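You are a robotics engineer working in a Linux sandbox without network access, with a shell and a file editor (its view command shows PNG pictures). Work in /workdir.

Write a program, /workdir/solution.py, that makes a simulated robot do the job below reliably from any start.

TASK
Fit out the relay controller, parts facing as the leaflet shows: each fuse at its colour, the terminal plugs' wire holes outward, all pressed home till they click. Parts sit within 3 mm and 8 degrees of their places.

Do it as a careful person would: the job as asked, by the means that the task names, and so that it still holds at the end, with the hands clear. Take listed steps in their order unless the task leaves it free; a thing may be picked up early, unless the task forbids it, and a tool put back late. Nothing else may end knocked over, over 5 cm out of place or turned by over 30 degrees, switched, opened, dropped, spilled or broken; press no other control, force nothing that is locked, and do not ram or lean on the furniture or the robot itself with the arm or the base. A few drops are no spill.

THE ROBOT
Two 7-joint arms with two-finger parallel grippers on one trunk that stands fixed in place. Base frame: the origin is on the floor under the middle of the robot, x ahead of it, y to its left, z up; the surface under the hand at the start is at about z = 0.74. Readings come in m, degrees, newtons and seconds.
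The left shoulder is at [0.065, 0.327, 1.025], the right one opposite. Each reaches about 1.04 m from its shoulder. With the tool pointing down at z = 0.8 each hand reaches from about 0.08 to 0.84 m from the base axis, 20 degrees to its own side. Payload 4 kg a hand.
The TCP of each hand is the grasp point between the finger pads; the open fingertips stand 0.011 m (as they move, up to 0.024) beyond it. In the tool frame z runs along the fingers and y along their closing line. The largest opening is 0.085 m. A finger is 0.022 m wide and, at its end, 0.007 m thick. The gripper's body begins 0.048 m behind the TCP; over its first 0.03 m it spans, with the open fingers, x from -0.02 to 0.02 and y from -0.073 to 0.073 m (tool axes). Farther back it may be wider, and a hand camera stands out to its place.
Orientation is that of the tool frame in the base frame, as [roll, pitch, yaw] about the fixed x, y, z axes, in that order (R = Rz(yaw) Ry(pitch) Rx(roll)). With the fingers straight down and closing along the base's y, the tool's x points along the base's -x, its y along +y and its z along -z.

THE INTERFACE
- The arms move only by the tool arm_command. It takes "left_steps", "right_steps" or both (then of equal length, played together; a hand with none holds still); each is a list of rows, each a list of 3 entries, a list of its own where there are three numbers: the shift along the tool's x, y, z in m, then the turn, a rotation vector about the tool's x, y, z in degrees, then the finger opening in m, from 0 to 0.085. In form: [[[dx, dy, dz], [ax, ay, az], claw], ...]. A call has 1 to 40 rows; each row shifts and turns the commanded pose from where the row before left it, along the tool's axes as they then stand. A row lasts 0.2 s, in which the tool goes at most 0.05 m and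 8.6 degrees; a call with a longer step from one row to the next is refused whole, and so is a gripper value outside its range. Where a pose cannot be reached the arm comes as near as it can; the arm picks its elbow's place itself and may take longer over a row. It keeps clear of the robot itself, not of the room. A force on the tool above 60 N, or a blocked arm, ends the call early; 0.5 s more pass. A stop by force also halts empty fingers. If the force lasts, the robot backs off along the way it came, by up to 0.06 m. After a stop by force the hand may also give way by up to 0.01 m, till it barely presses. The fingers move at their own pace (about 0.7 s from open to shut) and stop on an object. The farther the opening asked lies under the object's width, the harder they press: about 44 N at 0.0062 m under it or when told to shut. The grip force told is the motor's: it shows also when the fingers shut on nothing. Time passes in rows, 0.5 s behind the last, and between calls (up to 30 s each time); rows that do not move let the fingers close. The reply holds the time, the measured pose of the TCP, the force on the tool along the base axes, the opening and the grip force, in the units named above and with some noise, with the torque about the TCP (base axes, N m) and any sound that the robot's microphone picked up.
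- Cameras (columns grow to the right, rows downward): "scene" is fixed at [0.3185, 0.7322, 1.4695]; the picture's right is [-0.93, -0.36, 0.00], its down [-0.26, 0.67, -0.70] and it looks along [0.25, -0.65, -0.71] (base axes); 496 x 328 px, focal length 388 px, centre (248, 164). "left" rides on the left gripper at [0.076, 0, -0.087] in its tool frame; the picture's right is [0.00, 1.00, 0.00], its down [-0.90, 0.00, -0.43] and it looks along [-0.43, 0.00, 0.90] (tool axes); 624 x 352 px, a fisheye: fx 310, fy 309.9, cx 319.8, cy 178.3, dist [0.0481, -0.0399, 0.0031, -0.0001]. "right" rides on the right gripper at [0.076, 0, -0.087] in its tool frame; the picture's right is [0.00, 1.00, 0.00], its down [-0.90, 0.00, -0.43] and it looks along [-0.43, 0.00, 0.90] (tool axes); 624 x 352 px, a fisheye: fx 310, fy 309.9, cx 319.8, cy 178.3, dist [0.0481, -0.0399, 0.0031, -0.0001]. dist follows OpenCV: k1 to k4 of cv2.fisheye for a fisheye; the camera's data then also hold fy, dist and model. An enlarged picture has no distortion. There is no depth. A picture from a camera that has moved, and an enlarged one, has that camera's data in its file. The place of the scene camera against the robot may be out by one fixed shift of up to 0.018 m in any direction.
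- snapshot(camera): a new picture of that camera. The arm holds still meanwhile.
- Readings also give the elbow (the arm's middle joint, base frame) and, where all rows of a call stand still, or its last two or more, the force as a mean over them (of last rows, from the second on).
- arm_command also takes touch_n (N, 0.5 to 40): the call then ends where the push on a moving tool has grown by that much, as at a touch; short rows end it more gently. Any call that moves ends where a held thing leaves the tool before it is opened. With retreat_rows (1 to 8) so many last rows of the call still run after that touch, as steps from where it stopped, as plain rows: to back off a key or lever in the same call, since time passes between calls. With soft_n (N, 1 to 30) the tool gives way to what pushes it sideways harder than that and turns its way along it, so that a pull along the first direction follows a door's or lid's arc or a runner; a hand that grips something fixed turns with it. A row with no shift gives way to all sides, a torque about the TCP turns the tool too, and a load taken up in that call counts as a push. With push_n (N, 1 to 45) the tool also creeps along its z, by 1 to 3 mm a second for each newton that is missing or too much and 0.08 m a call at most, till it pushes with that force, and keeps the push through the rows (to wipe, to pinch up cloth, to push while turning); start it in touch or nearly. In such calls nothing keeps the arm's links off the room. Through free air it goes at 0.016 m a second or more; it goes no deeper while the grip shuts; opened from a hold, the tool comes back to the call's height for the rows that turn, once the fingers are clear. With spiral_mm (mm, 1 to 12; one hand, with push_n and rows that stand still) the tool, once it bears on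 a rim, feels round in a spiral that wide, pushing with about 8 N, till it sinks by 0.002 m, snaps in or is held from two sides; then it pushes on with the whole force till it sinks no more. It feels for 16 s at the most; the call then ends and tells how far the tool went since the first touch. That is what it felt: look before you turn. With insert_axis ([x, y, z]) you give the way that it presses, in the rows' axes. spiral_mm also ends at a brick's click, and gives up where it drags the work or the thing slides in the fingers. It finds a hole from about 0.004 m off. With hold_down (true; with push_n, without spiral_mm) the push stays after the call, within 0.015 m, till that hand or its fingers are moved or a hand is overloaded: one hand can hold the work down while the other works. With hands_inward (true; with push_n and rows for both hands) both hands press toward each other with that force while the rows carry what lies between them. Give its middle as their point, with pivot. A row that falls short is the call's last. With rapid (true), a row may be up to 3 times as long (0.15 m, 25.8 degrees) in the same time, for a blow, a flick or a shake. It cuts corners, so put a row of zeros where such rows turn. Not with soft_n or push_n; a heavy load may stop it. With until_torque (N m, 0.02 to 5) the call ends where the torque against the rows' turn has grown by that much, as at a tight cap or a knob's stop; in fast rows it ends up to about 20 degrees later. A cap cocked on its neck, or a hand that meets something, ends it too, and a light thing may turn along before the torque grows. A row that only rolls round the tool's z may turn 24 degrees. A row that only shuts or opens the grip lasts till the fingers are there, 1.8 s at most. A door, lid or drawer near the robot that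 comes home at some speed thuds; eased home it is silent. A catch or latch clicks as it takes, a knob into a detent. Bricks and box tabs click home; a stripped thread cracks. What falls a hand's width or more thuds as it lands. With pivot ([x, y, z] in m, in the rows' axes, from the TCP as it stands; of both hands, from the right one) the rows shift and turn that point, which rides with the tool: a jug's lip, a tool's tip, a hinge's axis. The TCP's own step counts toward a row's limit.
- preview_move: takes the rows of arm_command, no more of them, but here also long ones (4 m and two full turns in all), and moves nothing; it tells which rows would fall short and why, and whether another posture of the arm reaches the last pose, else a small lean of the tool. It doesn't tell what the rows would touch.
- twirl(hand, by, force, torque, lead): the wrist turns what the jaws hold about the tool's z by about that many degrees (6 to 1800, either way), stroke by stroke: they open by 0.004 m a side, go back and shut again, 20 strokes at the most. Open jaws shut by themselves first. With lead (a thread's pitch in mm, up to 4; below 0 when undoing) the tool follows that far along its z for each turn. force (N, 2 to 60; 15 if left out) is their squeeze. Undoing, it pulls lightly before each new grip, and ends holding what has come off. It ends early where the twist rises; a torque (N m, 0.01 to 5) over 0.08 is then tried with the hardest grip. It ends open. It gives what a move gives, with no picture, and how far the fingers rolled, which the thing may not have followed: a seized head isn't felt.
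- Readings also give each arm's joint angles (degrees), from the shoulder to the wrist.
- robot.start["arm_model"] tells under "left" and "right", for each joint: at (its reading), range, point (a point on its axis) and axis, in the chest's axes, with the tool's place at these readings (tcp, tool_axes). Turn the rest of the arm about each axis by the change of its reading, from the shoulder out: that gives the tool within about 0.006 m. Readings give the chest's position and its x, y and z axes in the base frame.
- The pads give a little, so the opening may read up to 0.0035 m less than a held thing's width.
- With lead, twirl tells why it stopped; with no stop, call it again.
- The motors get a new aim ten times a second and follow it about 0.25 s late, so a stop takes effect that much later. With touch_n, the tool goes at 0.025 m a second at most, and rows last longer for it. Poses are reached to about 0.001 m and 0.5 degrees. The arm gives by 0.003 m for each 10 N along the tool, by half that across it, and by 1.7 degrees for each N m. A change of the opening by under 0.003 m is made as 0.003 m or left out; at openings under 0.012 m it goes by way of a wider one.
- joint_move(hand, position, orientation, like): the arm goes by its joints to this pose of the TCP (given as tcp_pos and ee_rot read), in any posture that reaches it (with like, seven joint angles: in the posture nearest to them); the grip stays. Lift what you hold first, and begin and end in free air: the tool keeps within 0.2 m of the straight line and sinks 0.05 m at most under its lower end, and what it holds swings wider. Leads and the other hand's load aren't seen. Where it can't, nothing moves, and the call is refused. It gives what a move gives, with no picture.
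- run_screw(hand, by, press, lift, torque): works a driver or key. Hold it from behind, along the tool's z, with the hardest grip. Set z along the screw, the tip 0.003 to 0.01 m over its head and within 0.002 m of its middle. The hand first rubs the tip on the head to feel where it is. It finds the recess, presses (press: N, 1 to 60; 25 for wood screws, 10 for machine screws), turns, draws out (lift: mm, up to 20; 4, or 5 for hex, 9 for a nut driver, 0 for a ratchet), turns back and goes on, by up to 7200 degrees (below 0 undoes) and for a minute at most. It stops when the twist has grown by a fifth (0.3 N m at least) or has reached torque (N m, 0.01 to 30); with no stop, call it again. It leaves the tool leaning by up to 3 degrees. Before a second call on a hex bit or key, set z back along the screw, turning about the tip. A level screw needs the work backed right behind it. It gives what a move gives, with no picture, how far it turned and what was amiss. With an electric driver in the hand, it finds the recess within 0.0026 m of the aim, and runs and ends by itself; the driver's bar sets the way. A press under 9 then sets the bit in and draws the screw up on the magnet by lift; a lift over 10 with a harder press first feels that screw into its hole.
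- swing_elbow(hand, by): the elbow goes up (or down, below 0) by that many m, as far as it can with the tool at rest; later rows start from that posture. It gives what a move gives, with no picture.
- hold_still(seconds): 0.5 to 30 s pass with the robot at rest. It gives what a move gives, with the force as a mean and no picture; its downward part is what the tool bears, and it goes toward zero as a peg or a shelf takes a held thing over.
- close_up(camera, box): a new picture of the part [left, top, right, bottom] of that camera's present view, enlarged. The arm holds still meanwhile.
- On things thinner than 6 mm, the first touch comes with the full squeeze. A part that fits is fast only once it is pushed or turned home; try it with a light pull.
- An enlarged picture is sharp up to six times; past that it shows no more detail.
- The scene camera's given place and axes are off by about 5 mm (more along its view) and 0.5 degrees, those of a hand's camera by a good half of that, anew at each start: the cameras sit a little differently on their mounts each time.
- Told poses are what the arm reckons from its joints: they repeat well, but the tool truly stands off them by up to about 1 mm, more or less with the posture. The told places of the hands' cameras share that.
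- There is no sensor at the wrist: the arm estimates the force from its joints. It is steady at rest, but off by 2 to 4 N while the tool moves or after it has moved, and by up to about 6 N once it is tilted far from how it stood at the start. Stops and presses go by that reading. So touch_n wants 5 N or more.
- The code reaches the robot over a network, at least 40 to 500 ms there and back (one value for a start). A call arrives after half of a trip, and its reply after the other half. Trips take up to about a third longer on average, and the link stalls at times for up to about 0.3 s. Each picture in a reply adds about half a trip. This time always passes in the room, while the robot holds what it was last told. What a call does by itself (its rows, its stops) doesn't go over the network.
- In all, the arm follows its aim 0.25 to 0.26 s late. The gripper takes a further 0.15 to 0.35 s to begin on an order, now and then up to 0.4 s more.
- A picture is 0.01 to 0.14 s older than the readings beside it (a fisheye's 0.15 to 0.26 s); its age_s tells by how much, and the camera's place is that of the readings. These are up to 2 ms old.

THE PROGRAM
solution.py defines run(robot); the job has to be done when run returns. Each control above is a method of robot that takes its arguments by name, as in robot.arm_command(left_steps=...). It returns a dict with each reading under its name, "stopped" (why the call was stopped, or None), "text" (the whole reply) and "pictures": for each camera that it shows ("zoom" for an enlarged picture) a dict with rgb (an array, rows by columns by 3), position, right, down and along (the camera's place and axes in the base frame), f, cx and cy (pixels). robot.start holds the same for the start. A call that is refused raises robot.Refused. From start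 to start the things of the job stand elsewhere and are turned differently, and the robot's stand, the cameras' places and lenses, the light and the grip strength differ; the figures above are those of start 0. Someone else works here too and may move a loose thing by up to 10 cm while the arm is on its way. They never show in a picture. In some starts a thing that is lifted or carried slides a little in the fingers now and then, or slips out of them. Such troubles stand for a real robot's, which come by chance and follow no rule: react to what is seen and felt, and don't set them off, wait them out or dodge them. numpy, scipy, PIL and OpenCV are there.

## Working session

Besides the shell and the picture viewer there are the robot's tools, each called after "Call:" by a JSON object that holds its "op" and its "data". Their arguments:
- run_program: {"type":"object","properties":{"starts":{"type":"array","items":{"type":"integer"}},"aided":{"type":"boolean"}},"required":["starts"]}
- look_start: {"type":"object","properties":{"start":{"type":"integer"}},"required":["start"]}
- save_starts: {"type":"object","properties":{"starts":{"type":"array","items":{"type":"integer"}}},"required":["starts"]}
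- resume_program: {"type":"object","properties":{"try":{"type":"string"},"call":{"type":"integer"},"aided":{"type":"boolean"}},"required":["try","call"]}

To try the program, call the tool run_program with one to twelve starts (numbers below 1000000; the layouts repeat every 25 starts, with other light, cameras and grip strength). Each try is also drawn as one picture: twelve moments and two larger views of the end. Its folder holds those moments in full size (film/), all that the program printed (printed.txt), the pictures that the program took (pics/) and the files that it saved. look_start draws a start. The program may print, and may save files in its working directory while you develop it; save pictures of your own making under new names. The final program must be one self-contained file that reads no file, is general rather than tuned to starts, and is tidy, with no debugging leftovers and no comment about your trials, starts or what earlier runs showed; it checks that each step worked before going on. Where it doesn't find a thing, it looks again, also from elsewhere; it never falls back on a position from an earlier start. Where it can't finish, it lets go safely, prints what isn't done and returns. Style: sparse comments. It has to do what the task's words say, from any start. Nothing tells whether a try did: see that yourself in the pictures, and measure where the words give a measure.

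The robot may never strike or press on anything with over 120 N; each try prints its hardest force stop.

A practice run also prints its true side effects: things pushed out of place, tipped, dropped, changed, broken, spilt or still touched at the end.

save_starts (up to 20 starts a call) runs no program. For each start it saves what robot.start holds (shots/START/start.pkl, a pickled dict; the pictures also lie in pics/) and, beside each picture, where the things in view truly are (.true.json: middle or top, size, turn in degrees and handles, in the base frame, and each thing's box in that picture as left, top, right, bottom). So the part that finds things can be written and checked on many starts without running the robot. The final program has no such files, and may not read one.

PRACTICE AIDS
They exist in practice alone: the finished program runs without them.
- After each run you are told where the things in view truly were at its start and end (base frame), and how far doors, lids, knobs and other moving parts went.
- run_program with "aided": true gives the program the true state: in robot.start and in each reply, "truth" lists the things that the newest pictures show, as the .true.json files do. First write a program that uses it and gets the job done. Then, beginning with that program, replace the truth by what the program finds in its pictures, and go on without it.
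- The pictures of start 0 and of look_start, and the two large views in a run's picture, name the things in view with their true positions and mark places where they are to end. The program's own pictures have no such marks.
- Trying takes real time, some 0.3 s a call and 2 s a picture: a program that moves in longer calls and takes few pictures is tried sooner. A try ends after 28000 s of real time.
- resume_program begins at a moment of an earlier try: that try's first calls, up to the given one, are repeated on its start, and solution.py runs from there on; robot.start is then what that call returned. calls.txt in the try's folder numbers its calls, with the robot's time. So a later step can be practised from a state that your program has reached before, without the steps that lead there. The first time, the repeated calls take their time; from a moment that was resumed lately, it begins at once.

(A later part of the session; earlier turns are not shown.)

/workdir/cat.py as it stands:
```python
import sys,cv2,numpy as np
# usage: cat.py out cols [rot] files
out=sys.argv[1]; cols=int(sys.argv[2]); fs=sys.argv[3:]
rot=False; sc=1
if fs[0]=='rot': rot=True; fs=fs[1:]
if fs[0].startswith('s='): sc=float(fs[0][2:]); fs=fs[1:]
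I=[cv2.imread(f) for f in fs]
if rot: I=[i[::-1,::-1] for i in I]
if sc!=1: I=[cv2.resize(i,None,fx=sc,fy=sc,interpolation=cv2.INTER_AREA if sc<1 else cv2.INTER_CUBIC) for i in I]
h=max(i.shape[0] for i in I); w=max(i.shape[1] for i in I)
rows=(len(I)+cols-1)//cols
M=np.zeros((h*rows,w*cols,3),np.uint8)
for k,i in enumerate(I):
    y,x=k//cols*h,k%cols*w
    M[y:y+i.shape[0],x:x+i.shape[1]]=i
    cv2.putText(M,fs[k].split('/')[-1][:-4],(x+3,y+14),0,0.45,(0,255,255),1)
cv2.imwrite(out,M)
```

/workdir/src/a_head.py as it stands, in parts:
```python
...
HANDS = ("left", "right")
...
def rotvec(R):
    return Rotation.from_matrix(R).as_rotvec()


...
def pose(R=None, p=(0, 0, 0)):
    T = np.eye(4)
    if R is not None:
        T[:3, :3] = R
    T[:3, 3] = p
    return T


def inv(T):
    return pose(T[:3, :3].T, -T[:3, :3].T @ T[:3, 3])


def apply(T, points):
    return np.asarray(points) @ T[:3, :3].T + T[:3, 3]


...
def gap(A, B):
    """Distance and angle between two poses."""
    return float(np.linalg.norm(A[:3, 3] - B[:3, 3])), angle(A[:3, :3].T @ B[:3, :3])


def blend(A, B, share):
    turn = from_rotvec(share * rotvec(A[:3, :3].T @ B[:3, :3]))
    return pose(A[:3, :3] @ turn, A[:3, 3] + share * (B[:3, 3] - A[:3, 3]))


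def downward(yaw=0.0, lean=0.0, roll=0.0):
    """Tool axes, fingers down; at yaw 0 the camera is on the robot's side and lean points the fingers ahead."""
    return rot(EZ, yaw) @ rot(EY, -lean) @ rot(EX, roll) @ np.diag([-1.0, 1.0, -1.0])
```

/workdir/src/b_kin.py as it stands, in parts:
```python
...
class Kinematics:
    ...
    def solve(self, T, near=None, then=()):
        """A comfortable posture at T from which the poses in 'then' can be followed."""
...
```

```bash
cd /workdir; cat > dev2.py <<'E'
import pickle,time
np.set_printoptions(precision=4,suppress=True,linewidth=170)
def proj(c,P):
    d=P-c['position']; x=d@c['right']; y=d@c['down']; z=d@c['along']
    if c.get('model')=='fisheye':
        r=np.hypot(x,y)+1e-12; t=np.arctan2(r,z); k=c['dist']
        td=t*(1+k[0]*t**2+k[1]*t**4+k[2]*t**6+k[3]*t**8)
        return c['cx']+c['f']*td*x/r, c['cy']+c['fy']*td*y/r
    return c['cx']+c['f']*x/z, c['cy']+c['f']*y/z
class H:
    def __init__(s,robot,model=None):
        s.r=robot; s.last=robot.start; s.n=0
        st=model or robot.start
        s.K={h:Kinematics(st['arm_model'][h],pose(np.array(st['chest axes']).T,st['chest position'])) for h in HANDS}
        s.g={h:min(0.085,robot.start[h+'_gripper_width']) for h in HANDS}
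        s.c={}
        for h in HANDS:
            c=st['pictures'][h]; T=s.T(h,st)
            s.c[h]=dict(c,**{k:T[:3,:3].T@c[k] for k in('right','down','along')}); s.c[h]['position']=apply(inv(T),c['position'])
    def T(s,h,o=None):
        o=o or s.last
        return pose(Rotation.from_euler('xyz',o[h+'_ee_rot'],degrees=True).as_matrix(),o[h+'_tcp_pos'])
    def cam(s,h):
        c=s.c[h]; T=s.T(h)
        return dict(c,position=apply(T,c['position']),**{k:T[:3,:3]@c[k] for k in('right','down','along')})
    def rep(s,what,h,T,o,verbose=False):
        t0=s.last['time']; s.last=o; N=s.T(h)
        extra=[l for l in o['text'].split('\n') if l.split(':')[0] not in o and 'allow' not in l]
        print(what,h,'t',o['time'],'dt',round(o['time']-t0,1),N[:3,3],'err',np.round((N[:3,3]-T[:3,3])*1000,1),round(gap(N,T)[1],1),o[h+'_joint angles'],'F',o[h+'_force'],'w',o[h+'_gripper_width'],o[h+'_finger_force'],o['stopped'],extra)
        if verbose: print({k:v for k,v in o.items() if k not in('text','pictures','truth')})
        return o
    def go(s,h,T,then=()):
        q=s.K[h].solve(T,np.array(s.last[h+'_joint angles']),then)
        if q is None: print('no ik',h,T); return
        try: o=s.r.joint_move(hand=h,position=T[:3,3].tolist(),orientation=Rotation.from_matrix(T[:3,:3]).as_euler('xyz',degrees=True).tolist(),like=q.tolist())
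        except s.r.Refused as e: print('refused',e); return
        print('  like',q.round(1),'dq',np.abs(q-s.last[h+'_joint angles']).max().round())
        return s.rep('go',h,T,o)
    def rows(s,h,T,g,step):
        A=s.T(h); d,a=gap(A,T); n=int(max(1,np.ceil(d/step),np.ceil(a/8)))
        rows=[]
        for i in range(n):
            Dl=inv(blend(A,T,i/n))@blend(A,T,(i+1)/n)
            rows.append([Dl[:3,3].tolist(),np.degrees(rotvec(Dl[:3,:3])).tolist(),g])
        return rows
    def move(s,h,T,g=None,step=0.03,hold=0,verbose=False,**k):
        if g is None: g=s.g[h]
        s.g[h]=g
        o=s.r.arm_command(**{h+'_steps':s.rows(h,T,g,step)+[[[0,0,0],[0,0,0],g]]*hold},**k)
        return s.rep('move',h,T,o,verbose)
    def grip(s,h,g,n=1,**k):
        s.g[h]=g
        return s.rep('grip',h,s.T(h),s.r.arm_command(**{h+'_steps':[[[0,0,0],[0,0,0],g]]*n},**k))
    def keep(s,tag,h,o,key):
        c=dict(o['pictures'][key]); c['tag']=tag; c['hand']=h
        c['o']={k:v for k,v in s.last.items() if k not in('pictures','text')}
        c['truth']=o.get('truth')
        cv2.imwrite(f'z_{s.n:03d}_{tag}.png',c.pop('rgb')[:,:,::-1]); pickle.dump(c,open(f'z_{s.n:03d}_{tag}.pkl','wb')); s.n+=1
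    def zoom(s,h,P,half,tag):
        u,v=proj(s.cam(h),np.array(P))
        b=[int(max(0,u-half)),int(max(0,v-half)),int(min(623,u+half)),int(min(351,v+half))]
        try: o=s.r.close_up(camera=h,box=b)
        except s.r.Refused as e: print('refused',e,b); return
        s.keep(tag,h,o,'zoom'); return o
    def snap(s,h,tag):
        o=s.r.snapshot(camera=h); s.keep(tag,h,o,h); return o
    def look(s,h,P,yaw,lean,dist,tag,half=45,roll=0,off=0.03):
        R=downward(yaw,lean,roll)
        if s.go(h,pose(R,np.array(P)-R[:,2]*dist-R[:,0]*off)) is None: return
        s.grip(h,s.g[h],2)
        return s.zoom(h,P,half,tag)
E
cat > body.py <<'E'
def run(robot):
    h=H(robot)
    h.go('left',pose(downward(),[0.4,0.35,1.0]))
    h.go('right',pose(downward(),[0.4,-0.4,1.0]))
    B=[0.56,-0.01,0.755]
    for y,l in [(0,0),(60,10),(-60,10),(180,0),(0,30),(-120,0)]:
        h.look('left',[0.56,0.04,0.755],y,l,0.14,'boardL',half=130)
    for P in [[0.5,0.28,0.755],[0.575,0.28,0.755],[0.66,0.28,0.755]]:
        h.look('left',P,0,0,0.13,'rack',half=130)
        h.look('left',P,0,35,0.13,'rack',half=130)
        h.look('left',P,-70,20,0.13,'rack',half=130)
    h.go('left',pose(downward(),[0.4,0.35,1.0]))
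    for y,l in [(0,0),(60,10),(-60,10),(180,0),(0,30),(120,0)]:
        h.look('right',[0.56,-0.07,0.755],y,l,0.14,'boardR',half=130)
    for P in [[0.59,-0.27,0.755]]:
        h.look('right',P,0,0,0.13,'rack',half=140)
        h.look('right',P,0,35,0.13,'rack',half=140)
        h.look('right',P,70,20,0.13,'rack',half=140)
    h.go('right',pose(downward(0,30),[0.68,-0.22,0.97]))
    h.zoom('right',[0.78,-0.21,0.80],35,'leaf')
    h.zoom('right',[0.85,-0.22,0.90],35,'leaf')
    # fingers
    h.go('right',pose(downward(90,0),[0.42,-0.2,0.95]))
    h.go('left',pose(downward(),[0.42,0.08,0.95]))
    for g in (0.085,0.04,0.02,0.0):
        h.grip('left',g,6)
        h.zoom('left',apply(h.T('left'),[0,0,0.01]),150,'own')
    h.go('right',pose(downward(90,62),[0.42,-0.04,0.89]))
    h.zoom('right',[0.42,0.08,0.96],70,'fing')
    h.snap('right','fing')
    h.go('left',pose(downward(-90),[0.42,0.08,0.95]))
    for g in (0.0,0.02,0.04,0.085):
        h.grip('left',g,6)
        h.zoom('right',[0.42,0.08,0.97],110,'fing')
    h.snap('right','fing')
    h.go('right',pose(downward(0,0),[0.42,-0.3,0.95]))
    for g in (0.0,0.02,0.04,0.085):
      for l in ((0,30,-30) if g==0.02 else (0,)):
        h.grip('left',g,5)
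        h.go('left',pose(downward(0,l),[0.43,0.4,0.82]))
        h.move('left',pose(downward(0,l),[0.43,0.4,0.775]),hold=2)
        h.move('left',pose(downward(0,l),[0.43,0.4,0.745]),touch_n=6,step=0.001,verbose=g==0)
        h.grip('left',g,3)
        h.move('left',pose(downward(0,l),[0.43,0.4,0.82]))
E
cat src/a_head.py src/b_kin.py dev2.py body.py > solution.py
```

```text
(no output)
```

Call:
{"op": "run_program", "data": {"starts": [0]}}

```text
start 0: the program ran to its end; ended at 428 s after 134 calls; force stops 0; side effects: none; picture: runs/006_start0/film.png
truly, at the start (base frame, m): red fuse middle [0.553, 0.198, 0.742], turned -171.0 degrees; blue fuse middle [0.56, 0.437, 0.742], turned -57.0 degrees; yellow fuse middle [0.531, 0.119, 0.745], turned -63.0 degrees; green fuse middle [0.58, 0.279, 0.754], turned -90.0 degrees; green terminal plug middle [0.406, 0.311, 0.746], turned 138.0 degrees; green terminal plug middle [0.37, 0.181, 0.746], turned 78.0 degrees; green terminal plug middle [0.423, 0.149, 0.746], turned -127.0 degrees; green terminal plug middle [0.451, 0.06, 0.746], turned 172.0 degrees; blue display module middle [0.691, 0.074, 0.749], turned 132.0 degrees; purple control module middle [0.654, -0.198, 0.749], turned 71.0 degrees; red radio module middle [0.356, -0.022, 0.754], turned 125.0 degrees; white knob middle [0.705, -0.342, 0.748], turned 163.0 degrees; orange relay middle [0.738, 0.317, 0.75], turned 171.0 degrees; orange relay middle [0.734, 0.241, 0.75], turned -145.0 degrees; orange relay middle [0.665, 0.231, 0.765], turned -90.0 degrees; orange relay middle [0.629, 0.164, 0.75], turned -88.0 degrees
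truly, at the end (base frame, m): red fuse middle [0.553, 0.198, 0.742], turned -171.0 degrees; blue fuse middle [0.56, 0.437, 0.742], turned -57.0 degrees; yellow fuse middle [0.531, 0.119, 0.745], turned -63.0 degrees; green fuse middle [0.58, 0.279, 0.754], turned -90.0 degrees; green terminal plug middle [0.406, 0.311, 0.746], turned 138.0 degrees; green terminal plug middle [0.37, 0.181, 0.746], turned 78.0 degrees; green terminal plug middle [0.423, 0.149, 0.746], turned -127.0 degrees; green terminal plug middle [0.451, 0.06, 0.746], turned 172.0 degrees; blue display module middle [0.691, 0.074, 0.749], turned 132.0 degrees; purple control module middle [0.654, -0.198, 0.749], turned 71.0 degrees; red radio module middle [0.356, -0.022, 0.754], turned 125.0 degrees; white knob middle [0.705, -0.342, 0.748], turned 163.0 degrees; orange relay middle [0.738, 0.317, 0.75], turned 171.0 degrees; orange relay middle [0.734, 0.241, 0.75], turned -145.0 degrees; orange relay middle [0.665, 0.231, 0.765], turned -90.0 degrees; orange relay middle [0.629, 0.164, 0.75], turned -88.0 degrees
 0.5] 0.3 [-33.1, 57.3, -47.3, 87.3, -146.2, -84.0, -23.1] F [-1.3, 0.2, -1.3] w 0.0199 0.0 None []
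grip left t 403.2 dt 2.1 [0.4298 0.3995 0.8201] err [-0.1  0.  -0.4] 0.5 [-33.2, 57.4, -47.2, 87.1, -146.4, -84.0, -23.3] F [-2.0, -0.8, -0.3] w 0.0401 0.1 None []
  like [ -44.7   39.9  -49.7  116.6 -135.7  -44.4  -32.2] dq 40.0
go left t 406.1 dt 2.9 [0.4299 0.4005 0.8204] err [-0.1  0.5  0.4] 0.4 [-45.1, 40.2, -50.4, 116.3, -135.4, -45.2, -32.3] F [-0.8, 0.4, -2.5] w 0.0401 0.1 None []
move left t 407.6 dt 1.5 [0.4299 0.3994 0.7746] err [-0.1 -0.6 -0.4] 0.3 [-40.4, 44.3, -43.5, 118.7, -128.2, -37.9, -38.5] F [-0.2, 1.7, -1.3] w 0.0401 0.1 None []
move left t 411.5 dt 3.9 [0.4302 0.3999 0.7624] err [ 0.2 -0.1 17.4] 0.3 [-39.4, 45.6, -41.6, 118.9, -126.7, -36.3, -40.1] F [0.7, 1.9, -0.9] w 0.0401 0.1 stopped in row 17 (left hand): the force on the tool changed by as much as was asked; the commanded pose now lies on the row's line, as far along as the tool got []
grip left t 412.8 dt 1.3 [0.4303 0.3999 0.7624] err [0.1 0.  0. ] 0.0 [-39.3, 45.6, -41.6, 118.9, -126.6, -36.2, -40.1] F [0.6, 1.8, -1.1] w 0.0401 0.1 None []
move left t 413.9 dt 1.1 [0.4301 0.3995 0.8205] err [ 0.1 -0.5  0.5] 0.4 [-44.6, 39.6, -49.6, 116.8, -135.7, -44.1, -32.7] F [-1.8, 2.2, -2.3] w 0.0401 0.0 None []
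grip left t 416.4 dt 2.5 [0.4302 0.3995 0.8198] err [ 0.1  0.  -0.7] 0.4 [-44.7, 39.8, -49.6, 116.7, -135.6, -44.2, -32.3] F [-1.5, 0.5, -1.8] w 0.0851 0.0 None []
  like [ -44.7   39.9  -49.7  116.6 -135.7  -44.4  -32.2] dq 0.0
go left t 417.3 dt 0.9 [0.4302 0.3996 0.8198] err [ 0.2 -0.4 -0.2] 0.1 [-44.7, 39.8, -49.6, 116.7, -135.6, -44.2, -32.3] F [-1.5, 0.6, -1.7] w 0.0851 0.0 None []
move left t 418.8 dt 1.5 [0.4296 0.4001 0.7749] err [-0.4  0.1 -0.1] 0.1 [-40.4, 44.2, -43.2, 118.5, -129.2, -37.9, -37.5] F [-1.2, 0.7, -2.6] w 0.0851 0.1 None []
move left t 424.9 dt 6.1 [0.4293 0.4007 0.7507] err [-0.7  0.7  5.7] 0.1 [-38.1, 46.6, -39.4, 119.2, -125.3, -34.4, -40.7] F [-1.4, 0.3, 0.0] w 0.0851 0.4 stopped in row 27 (left hand): the force on the tool changed by as much as was asked; the commanded pose now lies on the row's line, as far along as the tool got []
grip left t 426.2 dt 1.3 [0.4294 0.4008 0.7507] err [0.1 0.1 0. ] 0.0 [-38.1, 46.6, -39.4, 119.2, -125.3, -34.4, -40.7] F [-1.2, 0.3, -0.2] w 0.0851 0.3 None []
move left t 427.5 dt 1.3 [0.4302 0.399  0.8196] err [ 0.2 -1.  -0.4] 0.1 [-44.3, 39.5, -49.0, 116.7, -136.2, -43.9, -31.8] F [-0.5, 0.0, -1.8] w 0.0851 0.0 None []
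```

```bash
cd /workdir; R=runs/006_start0; grep -v '^grip' $R/printed.txt | cut -c1-330 | head -130; ls $R/*.png | wc -l
```

```text
  like [-60.9  24.9 -78.7 105.7  25.8  71.  154.3] dq 180.0
go left t 8.7 dt 8.7 [0.4    0.3499 1.    ] err [ 0.  -0.1  0. ] 0.4 [-60.9, 24.8, -78.9, 105.9, 26.1, 71.0, 154.2] F [-0.7, 1.4, -1.7] w 0.0851 0.0 None []
  like [-69.   31.5 -85.4 104.7  32.6  75.1 155. ] dq 73.0
go right t 12.8 dt 4.1 [ 0.4001 -0.3994  1.    ] err [0.1 0.6 0. ] 0.2 [-68.9, 31.8, -85.6, 104.6, 32.7, 75.4, 154.7] F [1.2, 0.6, 1.4] w 0.0851 0.1 None []
  like [ 17.3  49.9 -25.6  61.9  20.3  72.3 139.2] dq 78.0
go left t 17.1 dt 4.3 [0.59  0.04  0.895] err [-0.  0.  0.] 0.2 [16.9, 49.9, -26.3, 62.2, 20.9, 72.1, 138.9] F [-0.9, 1.6, -2.0] w 0.0851 0.1 None []
  like [ 21.8  47.  -26.8  68.7  30.6  72.3  68.1] dq 71.0
go left t 22.9 dt 4.7 [0.5628 0.0443 0.8981] err [ 0.2 -0.2  0. ] 0.2 [22.7, 46.7, -24.9, 68.5, 29.2, 72.2, 69.0] F [-0.3, 0.4, -1.1] w 0.0851 0.1 None []
  like [  18.8   39.6  -15.1   80.     5.7   52.8 -152.9] dq 222.0
go left t 36.2 dt 12.2 [0.5625 0.0356 0.8976] err [-0.1  0.1 -0.5] 0.1 [19.1, 39.5, -14.6, 80.0, 5.3, 52.8, -152.5] F [-1.4, -1.3, -1.1] w 0.0851 0.0 None []
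  like [ 23.6  41.3 -14.6  76.1  10.7  63.9 -39.4] dq 113.0
go left t 44.2 dt 6.9 [0.53   0.0397 0.8946] err [-0.  -0.3 -0.4] 0.1 [23.9, 41.3, -14.1, 76.1, 10.3, 63.8, -39.2] F [0.8, 0.1, -2.3] w 0.0851 0.0 None []
  like [ 30.5  31.1 -18.9 107.6  60.4  35.4  86.2] dq 125.0
go left t 52.7 dt 7.4 [0.5162 0.0397 0.8915] err [ 0.2 -0.3  0.3] 0.3 [29.9, 31.2, -19.7, 107.3, 60.2, 36.0, 86.5] F [-1.6, 1.5, -1.6] w 0.0851 0.0 None []
  like [  26.1   44.6  -13.7   69.3   10.4   67.2 -100. ] dq 186.0
go left t 64.2 dt 10.4 [0.545  0.0143 0.8944] err [-0.   0.3 -0.6] 0.2 [27.2, 44.3, -11.4, 69.7, 8.8, 66.7, -98.8] F [-1.7, 0.4, -0.7] w 0.0851 0.0 None []
  like [-15.2  36.3 -33.5  94.2  23.1  56.5 154. ] dq 253.0
go left t 79.2 dt 13.9 [0.5303 0.2801 0.8854] err [0.3 0.1 0.4] 0.2 [-16.1, 36.7, -34.9, 94.0, 24.0, 57.0, 153.0] F [-0.1, 0.4, -1.0] w 0.0851 0.1 None []
no ik left [[-0.8192  0.      0.5736  0.45  ]
 [ 0.      1.      0.      0.28  ]
 [-0.5736  0.     -0.8192  0.8787]
 [ 0.      0.      0.      1.    ]]
  like [ -36.2   31.7  -38.4  108.8   -0.1   39.4 -106.6] dq 260.0
go left t 94.5 dt 14.3 [0.4942 0.2954 0.8875] err [-0.2  0.1  0.1] 0.2 [-37.0, 32.1, -39.6, 108.7, 1.0, 39.5, -107.4] F [-2.2, 0.4, -3.7] w 0.0851 0.1 None []
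  like [-16.2  47.1 -41.2  77.4  31.6  67.  151.9] dq 259.0
go left t 109.8 dt 14.2 [0.6048 0.2799 0.8851] err [-0.2 -0.1  0.1] 0.2 [-16.1, 47.2, -41.1, 77.2, 31.5, 67.3, 152.0] F [-1.2, 0.0, -1.2] w 0.0851 0.1 None []
  like [-23.2  28.9 -43.5 131.5 111.6  27.3  64.2] dq 88.0
go left t 116.5 dt 5.7 [0.5251 0.28   0.8791] err [0.1 0.  0.4] 0.1 [-22.9, 28.6, -42.8, 131.5, 112.0, 26.7, 63.8] F [-2.4, 1.2, -4.3] w 0.0851 0.1 None []
  like [ -28.2   38.1  -32.3   94.4    0.3   46.  -107.4] dq 171.0
go left t 127.1 dt 9.6 [0.5698 0.2956 0.8875] err [0.4 0.3 0.1] 0.2 [-26.3, 37.2, -28.9, 94.5, -3.0, 46.0, -104.5] F [-1.7, -0.5, -1.3] w 0.0851 0.1 None []
  like [-12.1  59.2 -46.7  53.6  39.4  80.2 155.6] dq 260.0
go left t 142.4 dt 14.2 [0.6901 0.28   0.8848] err [ 0.1  0.  -0.2] 0.1 [-12.2, 59.0, -46.4, 53.9, 39.0, 79.7, 155.7] F [-1.8, -1.0, -2.7] w 0.0851 0.1 None []
  like [-18.4  34.4 -36.5 116.7  96.9  23.5  83.7] dq 72.0
go left t 148.3 dt 4.8 [0.6099 0.2798 0.8789] err [-0.1 -0.2  0.2] 0.2 [-17.5, 34.0, -35.3, 116.8, 96.8, 23.1, 83.4] F [-1.1, 1.5, -3.4] w 0.0851 0.1 None []
  like [ -21.    46.4  -27.3   75.3    0.5   55.3 -107.8] dq 191.0
go left t 160.1 dt 10.7 [0.6545 0.2956 0.8874] err [ 0.1  0.3 -0. ] 0.3 [-19.3, 45.8, -23.7, 75.3, -3.2, 55.6, -105.0] F [-1.4, 0.5, -2.2] w 0.0851 0.0 None []
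  like [-60.9  24.9 -78.7 105.7  25.8  71.  154.3] dq 259.0
go left t 175.3 dt 14.1 [0.3995 0.3499 1.0001] err [-0.5 -0.1  0.1] 0.2 [-61.2, 25.4, -79.4, 105.7, 26.2, 71.3, 153.9] F [0.2, 0.6, -1.8] w 0.0851 0.1 None []
  like [ 13.7  48.1 -26.3  65.9  20.5  70.4 140.9] dq 82.0
go right t 179.8 dt 4.5 [ 0.5901 -0.0703  0.8944] err [ 0.1 -0.3 -0.6] 0.2 [13.2, 48.4, -27.4, 65.8, 21.2, 70.6, 140.6] F [2.2, 0.6, 1.7] w 0.0851 0.1 None []
  like [  15.3   38.   -15.6   83.1    5.2   51.6 -149.9] dq 291.0
go right t 196.6 dt 15.7 [ 0.5629 -0.0657  0.8979] err [ 0.3 -0.2 -0.2] 0.1 [15.8, 37.9, -14.7, 83.3, 4.5, 51.3, -149.4] F [-0.4, 0.4, -0.2] w 0.0851 0.1 None []
  like [ 24.8  42.8 -14.2  73.5  21.3  67.1  75.9] dq 225.0
go right t 210.2 dt 12.5 [ 0.5622 -0.0747  0.8985] err [-0.4 -0.2  0.4] 0.4 [24.3, 42.7, -14.7, 73.7, 21.4, 67.0, 75.5] F [-0.1, -1.0, 1.2] w 0.0851 0.0 None []
  like [ 20.2  39.5 -15.1  79.8  10.8  62.1 -37.1] dq 113.0
go right t 218.0 dt 6.8 [ 0.53   -0.0701  0.8956] err [-0.  -0.1  0.6] 0.2 [21.3, 39.2, -13.2, 79.8, 9.4, 62.0, -35.8] F [-0.6, 0.5, 0.9] w 0.0851 0.1 None []
  like [ 26.2  29.2 -19.9 111.5  63.   33.   85.8] dq 122.0
go right t 226.5 dt 7.4 [ 0.5154 -0.07    0.8912] err [-0.6  0.  -0. ] 0.1 [25.8, 29.2, -20.5, 111.5, 63.0, 33.1, 85.8] F [0.9, -0.6, 1.8] w 0.0851 0.0 None []
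  like [ 22.9  42.6 -14.2  73.5  10.6  65.2 -97.9] dq 184.0
go right t 237.9 dt 10.3 [ 0.5448 -0.0436  0.8955] err [-0.2  0.4  0.5] 0.2 [24.4, 42.3, -11.5, 73.5, 8.8, 65.0, -96.9] F [-0.3, -0.5, 0.5] w 0.0851 0.1 None []
  like [-13.9  48.7 -40.1  73.5  31.3  68.7 152.3] dq 249.0
go right t 252.6 dt 13.6 [ 0.6196 -0.2696  0.8852] err [-0.4  0.4  0.2] 0.3 [-14.1, 49.0, -41.0, 73.4, 32.0, 69.2, 152.0] F [-0.4, 1.6, 1.5] w 0.0851 0.0 None []
  like [-20.4  29.9 -42.  128.6 108.4  27.3  66.9] dq 85.0
go right t 259.1 dt 5.4 [ 0.5404 -0.2699  0.8789] err [0.4 0.1 0.2] 0.1 [-20.6, 30.0, -42.3, 128.6, 108.0, 27.7, 67.2] F [0.6, -1.0, 2.1] w 0.0851 0.0 None []
  like [ -25.8   39.3  -31.4   91.5    0.5   47.  -108.7] dq 176.0
go right t 270.1 dt 9.9 [ 0.5845 -0.2852  0.8875] err [0.1 0.1 0.1] 0.3 [-24.7, 38.8, -29.3, 91.7, -1.8, 46.8, -106.9] F [0.7, 0.5, 0.0] w 0.0851 0.0 None []
  like [ -8.7  33.7 -34.9  89.4  44.7  39.6 133.6] dq 240.0
go right t 284.4 dt 13.2 [ 0.6799 -0.2206  0.9702] err [-0.1 -0.6  0.2] 0.1 [-9.6, 34.0, -36.3, 89.5, 45.9, 40.0, 132.7] F [-0.6, 0.5, 0.8] w 0.0851 0.0 None []
  like [  -2.3   18.8  -28.5  105.5   10.4   58.2 -120.4] dq 253.0
go right t 298.5 dt 14.1 [ 0.4203 -0.1997  0.9497] err [ 0.3  0.3 -0.3] 0.2 [-0.6, 18.4, -26.3, 105.8, 9.6, 57.8, -119.7] F [-1.4, 0.8, 0.8] w 0.0851 0.0 None []
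  like [  7.4  28.6 -40.5  95.1  20.3  63.8 126.5] dq 69.0
go left t 302.4 dt 3.9 [0.4194 0.0798 0.9501] err [-0.6 -0.2  0.1] 0.2 [7.3, 28.7, -40.9, 95.1, 20.5, 64.1, 126.0] F [-1.8, -0.7, -0.1] w 0.0851 0.1 None []
  like [-17.8  46.1 -28.5 122.8 -77.5  43.1 -20.4] dq 99.0
go right t 318.3 dt 6.2 [ 0.42   -0.04    0.8897] err [ 0.   0.  -0.3] 0.2 [-17.6, 46.0, -28.3, 122.8, -77.8, 43.0, -20.3] F [-1.0, -1.6, -0.6] w 0.0851 0.0 None []
  like [   7.4   28.6  -40.5   95.1   20.3   63.8 -143.5] dq 270.0
go left t 333.2 dt 14.9 [0.4198 0.0799 0.95  ] err [-0.2 -0.1  0. ] 0.1 [8.6, 28.0, -38.5, 95.3, 19.1, 63.3, -142.6] F [-1.4, 1.2, 1.0] w 0.0 33.8 None []
  like [-36.3  22.2 -54.2 108.6  20.8  59.7 153.4] dq 174.0
go right t 353.5 dt 10.1 [ 0.4196 -0.2996  0.9501] err [-0.4  0.4  0.1] 0.3 [-36.8, 22.7, -55.3, 108.5, 21.5, 60.2, 152.3] F [-1.1, 1.3, 0.2] w 0.0851 0.1 None []
  like [   3.5   29.7   19.5  118.2  -16.9   34.7 -152.3] dq 58.0
go left t 359.6 dt 3.5 [0.4295 0.3999 0.8202] err [-0.5 -0.1  0.2] 0.1 [2.0, 29.5, 17.7, 118.3, -15.5, 34.4, -153.7] F [-0.8, 0.3, 0.3] w 0.0 35.2 None []
move left t 361.1 dt 1.5 [0.4303 0.4004 0.7751] err [0.3 0.4 0.1] 0.1 [-0.4, 35.5, 14.7, 119.9, -19.2, 26.8, -150.3] F [-2.2, -0.8, -1.7] w 0.0 34.6 None []
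move left t 364.8 dt 3.7 [0.4305 0.4004 0.7637] err [ 0.5  0.4 18.7] 0.1 [-1.0, 37.1, 13.8, 120.1, -20.2, 24.9, -149.4] F [-0.9, 0.1, -0.7] w 0.0 35.3 stopped in row 15 (left hand): the force on the tool changed by as much as was asked; the commanded pose now lies on the row's line, as far along as the tool got []
{'stopped': "stopped in row 15 (left hand): the force on the tool changed by as much as was asked; the commanded pose now lies on the row's line, as far along as the tool got", 'time': 364.8, 'left_tcp_pos': [0.4305, 0.4004, 0.7637], 'left_ee_rot': [-179.9, 0.0, 179.9], 'left_force': [-0.9, 0.1, -0.7], 'left_ft_torque': [0.02, -
move left t 367.2 dt 1.1 [0.4294 0.4    0.8202] err [-0.6  0.   0.2] 0.2 [3.1, 29.6, 19.1, 118.4, -16.7, 34.5, -152.3] F [-1.1, -0.3, -2.3] w 0.0 34.8 None []
  like [   3.5   29.7   19.5  118.2  -16.9   34.7 -152.3] dq 1.0
go left t 370.2 dt 1.0 [0.4295 0.4001 0.8199] err [-0.5  0.1 -0.1] 0.2 [3.5, 29.7, 19.4, 118.3, -16.4, 34.6, -152.8] F [-1.3, 1.8, -1.3] w 0.0199 0.0 None []
move left t 371.7 dt 1.5 [0.4304 0.3996 0.7756] err [ 0.4 -0.4  0.6] 0.2 [0.3, 35.6, 15.7, 120.0, -20.8, 27.0, -148.7] F [-1.7, 1.2, -0.7] w 0.0199 0.0 None []
move left t 375.4 dt 3.7 [0.4308 0.4003 0.7641] err [ 0.8  0.3 19.1] 0.2 [-0.4, 37.2, 14.8, 120.1, -21.9, 25.2, -147.7] F [-1.3, 0.0, 0.5] w 0.0199 0.1 stopped in row 15 (left hand): the force on the tool changed by as much as was asked; the commanded pose now lies on the row's line, as far along as the tool got []
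move left t 377.8 dt 1.1 [0.4297 0.3995 0.82  ] err [-0.3 -0.5  0. ] 0.2 [4.5, 29.7, 20.8, 118.5, -17.8, 34.6, -151.5] F [0.8, 0.9, -2.0] w 0.0199 0.0 None []
no ik left [[-0.866  0.     0.5    0.43 ]
 [ 0.     1.     0.     0.4  ]
 [-0.5    0.    -0.866  0.82 ]
 [ 0.     0.     0.     1.   ]]
move left t 381.5 dt 2.0 [0.43   0.3999 0.7789] err [ 0.  -0.1  3.9] 2.3 [-41.4, 41.2, -33.0, 145.1, -23.6, -30.7, -136.3] F [-1.9, 1.0, -1.6] w 0.0199 0.0 None []
move left t 385.6 dt 4.1 [0.4308 0.3999 0.7665] err [ 0.8 -0.1 21.5] 1.6 [-63.6, 85.4, -86.1, 145.1, -61.0, -80.5, -85.2] F [-0.8, 0.8, -2.5] w 0.0199 0.1 stopped in row 17 (left hand): the force on the tool changed by as much as was asked; the commanded pose now lies on the row's line, as far along as the tool got []
move left t 387.9 dt 1.1 [0.4307 0.4002 0.8194] err [ 0.7  0.2 -0.6] 0.3 [-66.0, 67.2, -85.7, 145.0, -67.8, -65.5, -89.1] F [0.2, 2.2, -4.5] w 0.0199 0.0 None []
  like [ -33.8   58.2  -49.    87.  -144.9  -85.   -24.4] dq 77.0
go left t 394.4 dt 4.8 [0.4303 0.3999 0.8204] err [ 0.3 -0.1  0.4] 0.3 [-33.1, 57.6, -47.8, 87.0, -145.6, -84.6, -23.7] F [0.5, 0.6, -1.6] w 0.0199 0.0 None []
move left t 395.9 dt 1.5 [0.4294 0.3999 0.7745] err [-0.6 -0.1 -0.5] 0.2 [-32.4, 61.8, -45.6, 88.1, -143.2, -79.8, -24.4] F [-0.2, 1.6, 0.3] w 0.0199 0.1 None []
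move left t 398.8 dt 2.9 [0.4299 0.4002 0.7662] err [-0.1  0.2 21.2] 0.2 [-32.2, 62.6, -45.1, 88.0, -142.8, -79.0, -24.5] F [1.6, 0.5, 3.3] w 0.0199 0.0 stopped in row 11 (left hand): the force on the tool changed by as much as was asked; the commanded pose now lies on the row's line, as far along as the tool got []
move left t 401.1 dt 1.0 [0.4299 0.3995 0.8205] err [-0.1 -0.5  0.5] 0.3 [-33.1, 57.3, -47.3, 87.3, -146.2, -84.0, -23.1] F [-1.3, 0.2, -1.3] w 0.0199 0.0 None []
  like [ -44.7   39.9  -49.7  116.6 -135.7  -44.4  -32.2] dq 40.0
go left t 406.1 dt 2.9 [0.4299 0.4005 0.8204] err [-0.1  0.5  0.4] 0.4 [-45.1, 40.2, -50.4, 116.3, -135.4, -45.2, -32.3] F [-0.8, 0.4, -2.5] w 0.0401 0.1 None []
move left t 407.6 dt 1.5 [0.4299 0.3994 0.7746] err [-0.1 -0.6 -0.4] 0.3 [-40.4, 44.3, -43.5, 118.7, -128.2, -37.9, -38.5] F [-0.2, 1.7, -1.3] w 0.0401 0.1 None []
move left t 411.5 dt 3.9 [0.4302 0.3999 0.7624] err [ 0.2 -0.1 17.4] 0.3 [-39.4, 45.6, -41.6, 118.9, -126.7, -36.3, -40.1] F [0.7, 1.9, -0.9] w 0.0401 0.1 stopped in row 17 (left hand): the force on the tool changed by as much as was asked; the commanded pose now lies on the row's line, as far along as the tool got []
move left t 413.9 dt 1.1 [0.4301 0.3995 0.8205] err [ 0.1 -0.5  0.5] 0.4 [-44.6, 39.6, -49.6, 116.8, -135.7, -44.1, -32.7] F [-1.8, 2.2, -2.3] w 0.0401 0.0 None []
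  like [ -44.7   39.9  -49.7  116.6 -135.7  -44.4  -32.2] dq 0.0
go left t 417.3 dt 0.9 [0.4302 0.3996 0.8198] err [ 0.2 -0.4 -0.2] 0.1 [-44.7, 39.8, -49.6, 116.7, -135.6, -44.2, -32.3] F [-1.5, 0.6, -1.7] w 0.0851 0.0 None []
move left t 418.8 dt 1.5 [0.4296 0.4001 0.7749] err [-0.4  0.1 -0.1] 0.1 [-40.4, 44.2, -43.2, 118.5, -129.2, -37.9, -37.5] F [-1.2, 0.7, -2.6] w 0.0851 0.1 None []
move left t 424.9 dt 6.1 [0.4293 0.4007 0.7507] err [-0.7  0.7  5.7] 0.1 [-38.1, 46.6, -39.4, 119.2, -125.3, -34.4, -40.7] F [-1.4, 0.3, 0.0] w 0.0851 0.4 stopped in row 27 (left hand): the force on the tool changed by as much as was asked; the commanded pose now lies on the row's line, as far along as the tool got []
move left t 427.5 dt 1.3 [0.4302 0.399  0.8196] err [ 0.2 -1.  -0.4] 0.1 [-44.3, 39.5, -49.0, 116.7, -136.2, -43.9, -31.8] F [-0.5, 0.0, -1.8] w 0.0851 0.0 None []
37
```

```bash
cd /workdir; R=runs/006_start0; ls $R/z*.png | xargs -n1 basename | tr '\n' ' '; python3 cat.py v/a.png 4 s=0.75 $R/z_*own.png $R/z_*fing.png $R/z_*leaf.png;  python3 cat.py v/b.png 5 s=0.6 $R/z_*board?.png $R/z_*rack.png
```

```text
z_000_boardL.png z_001_boardL.png z_002_boardL.png z_003_boardL.png z_004_boardL.png z_005_boardL.png z_006_rack.png z_007_rack.png z_008_rack.png z_009_rack.png z_010_rack.png z_011_rack.png z_012_rack.png z_013_rack.png z_014_boardR.png z_015_boardR.png z_016_boardR.png z_017_boardR.png z_018_boardR.png z_019_boardR.png z_020_rack.png z_021_rack.png z_022_rack.png z_023_leaf.png z_024_leaf.png z_025_own.png z_026_own.png z_027_own.png z_028_own.png z_029_fing.png z_030_fing.png z_031_fing.png z_032_fing.png z_033_fing.png z_034_fing.png z_035_fing.png 
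```

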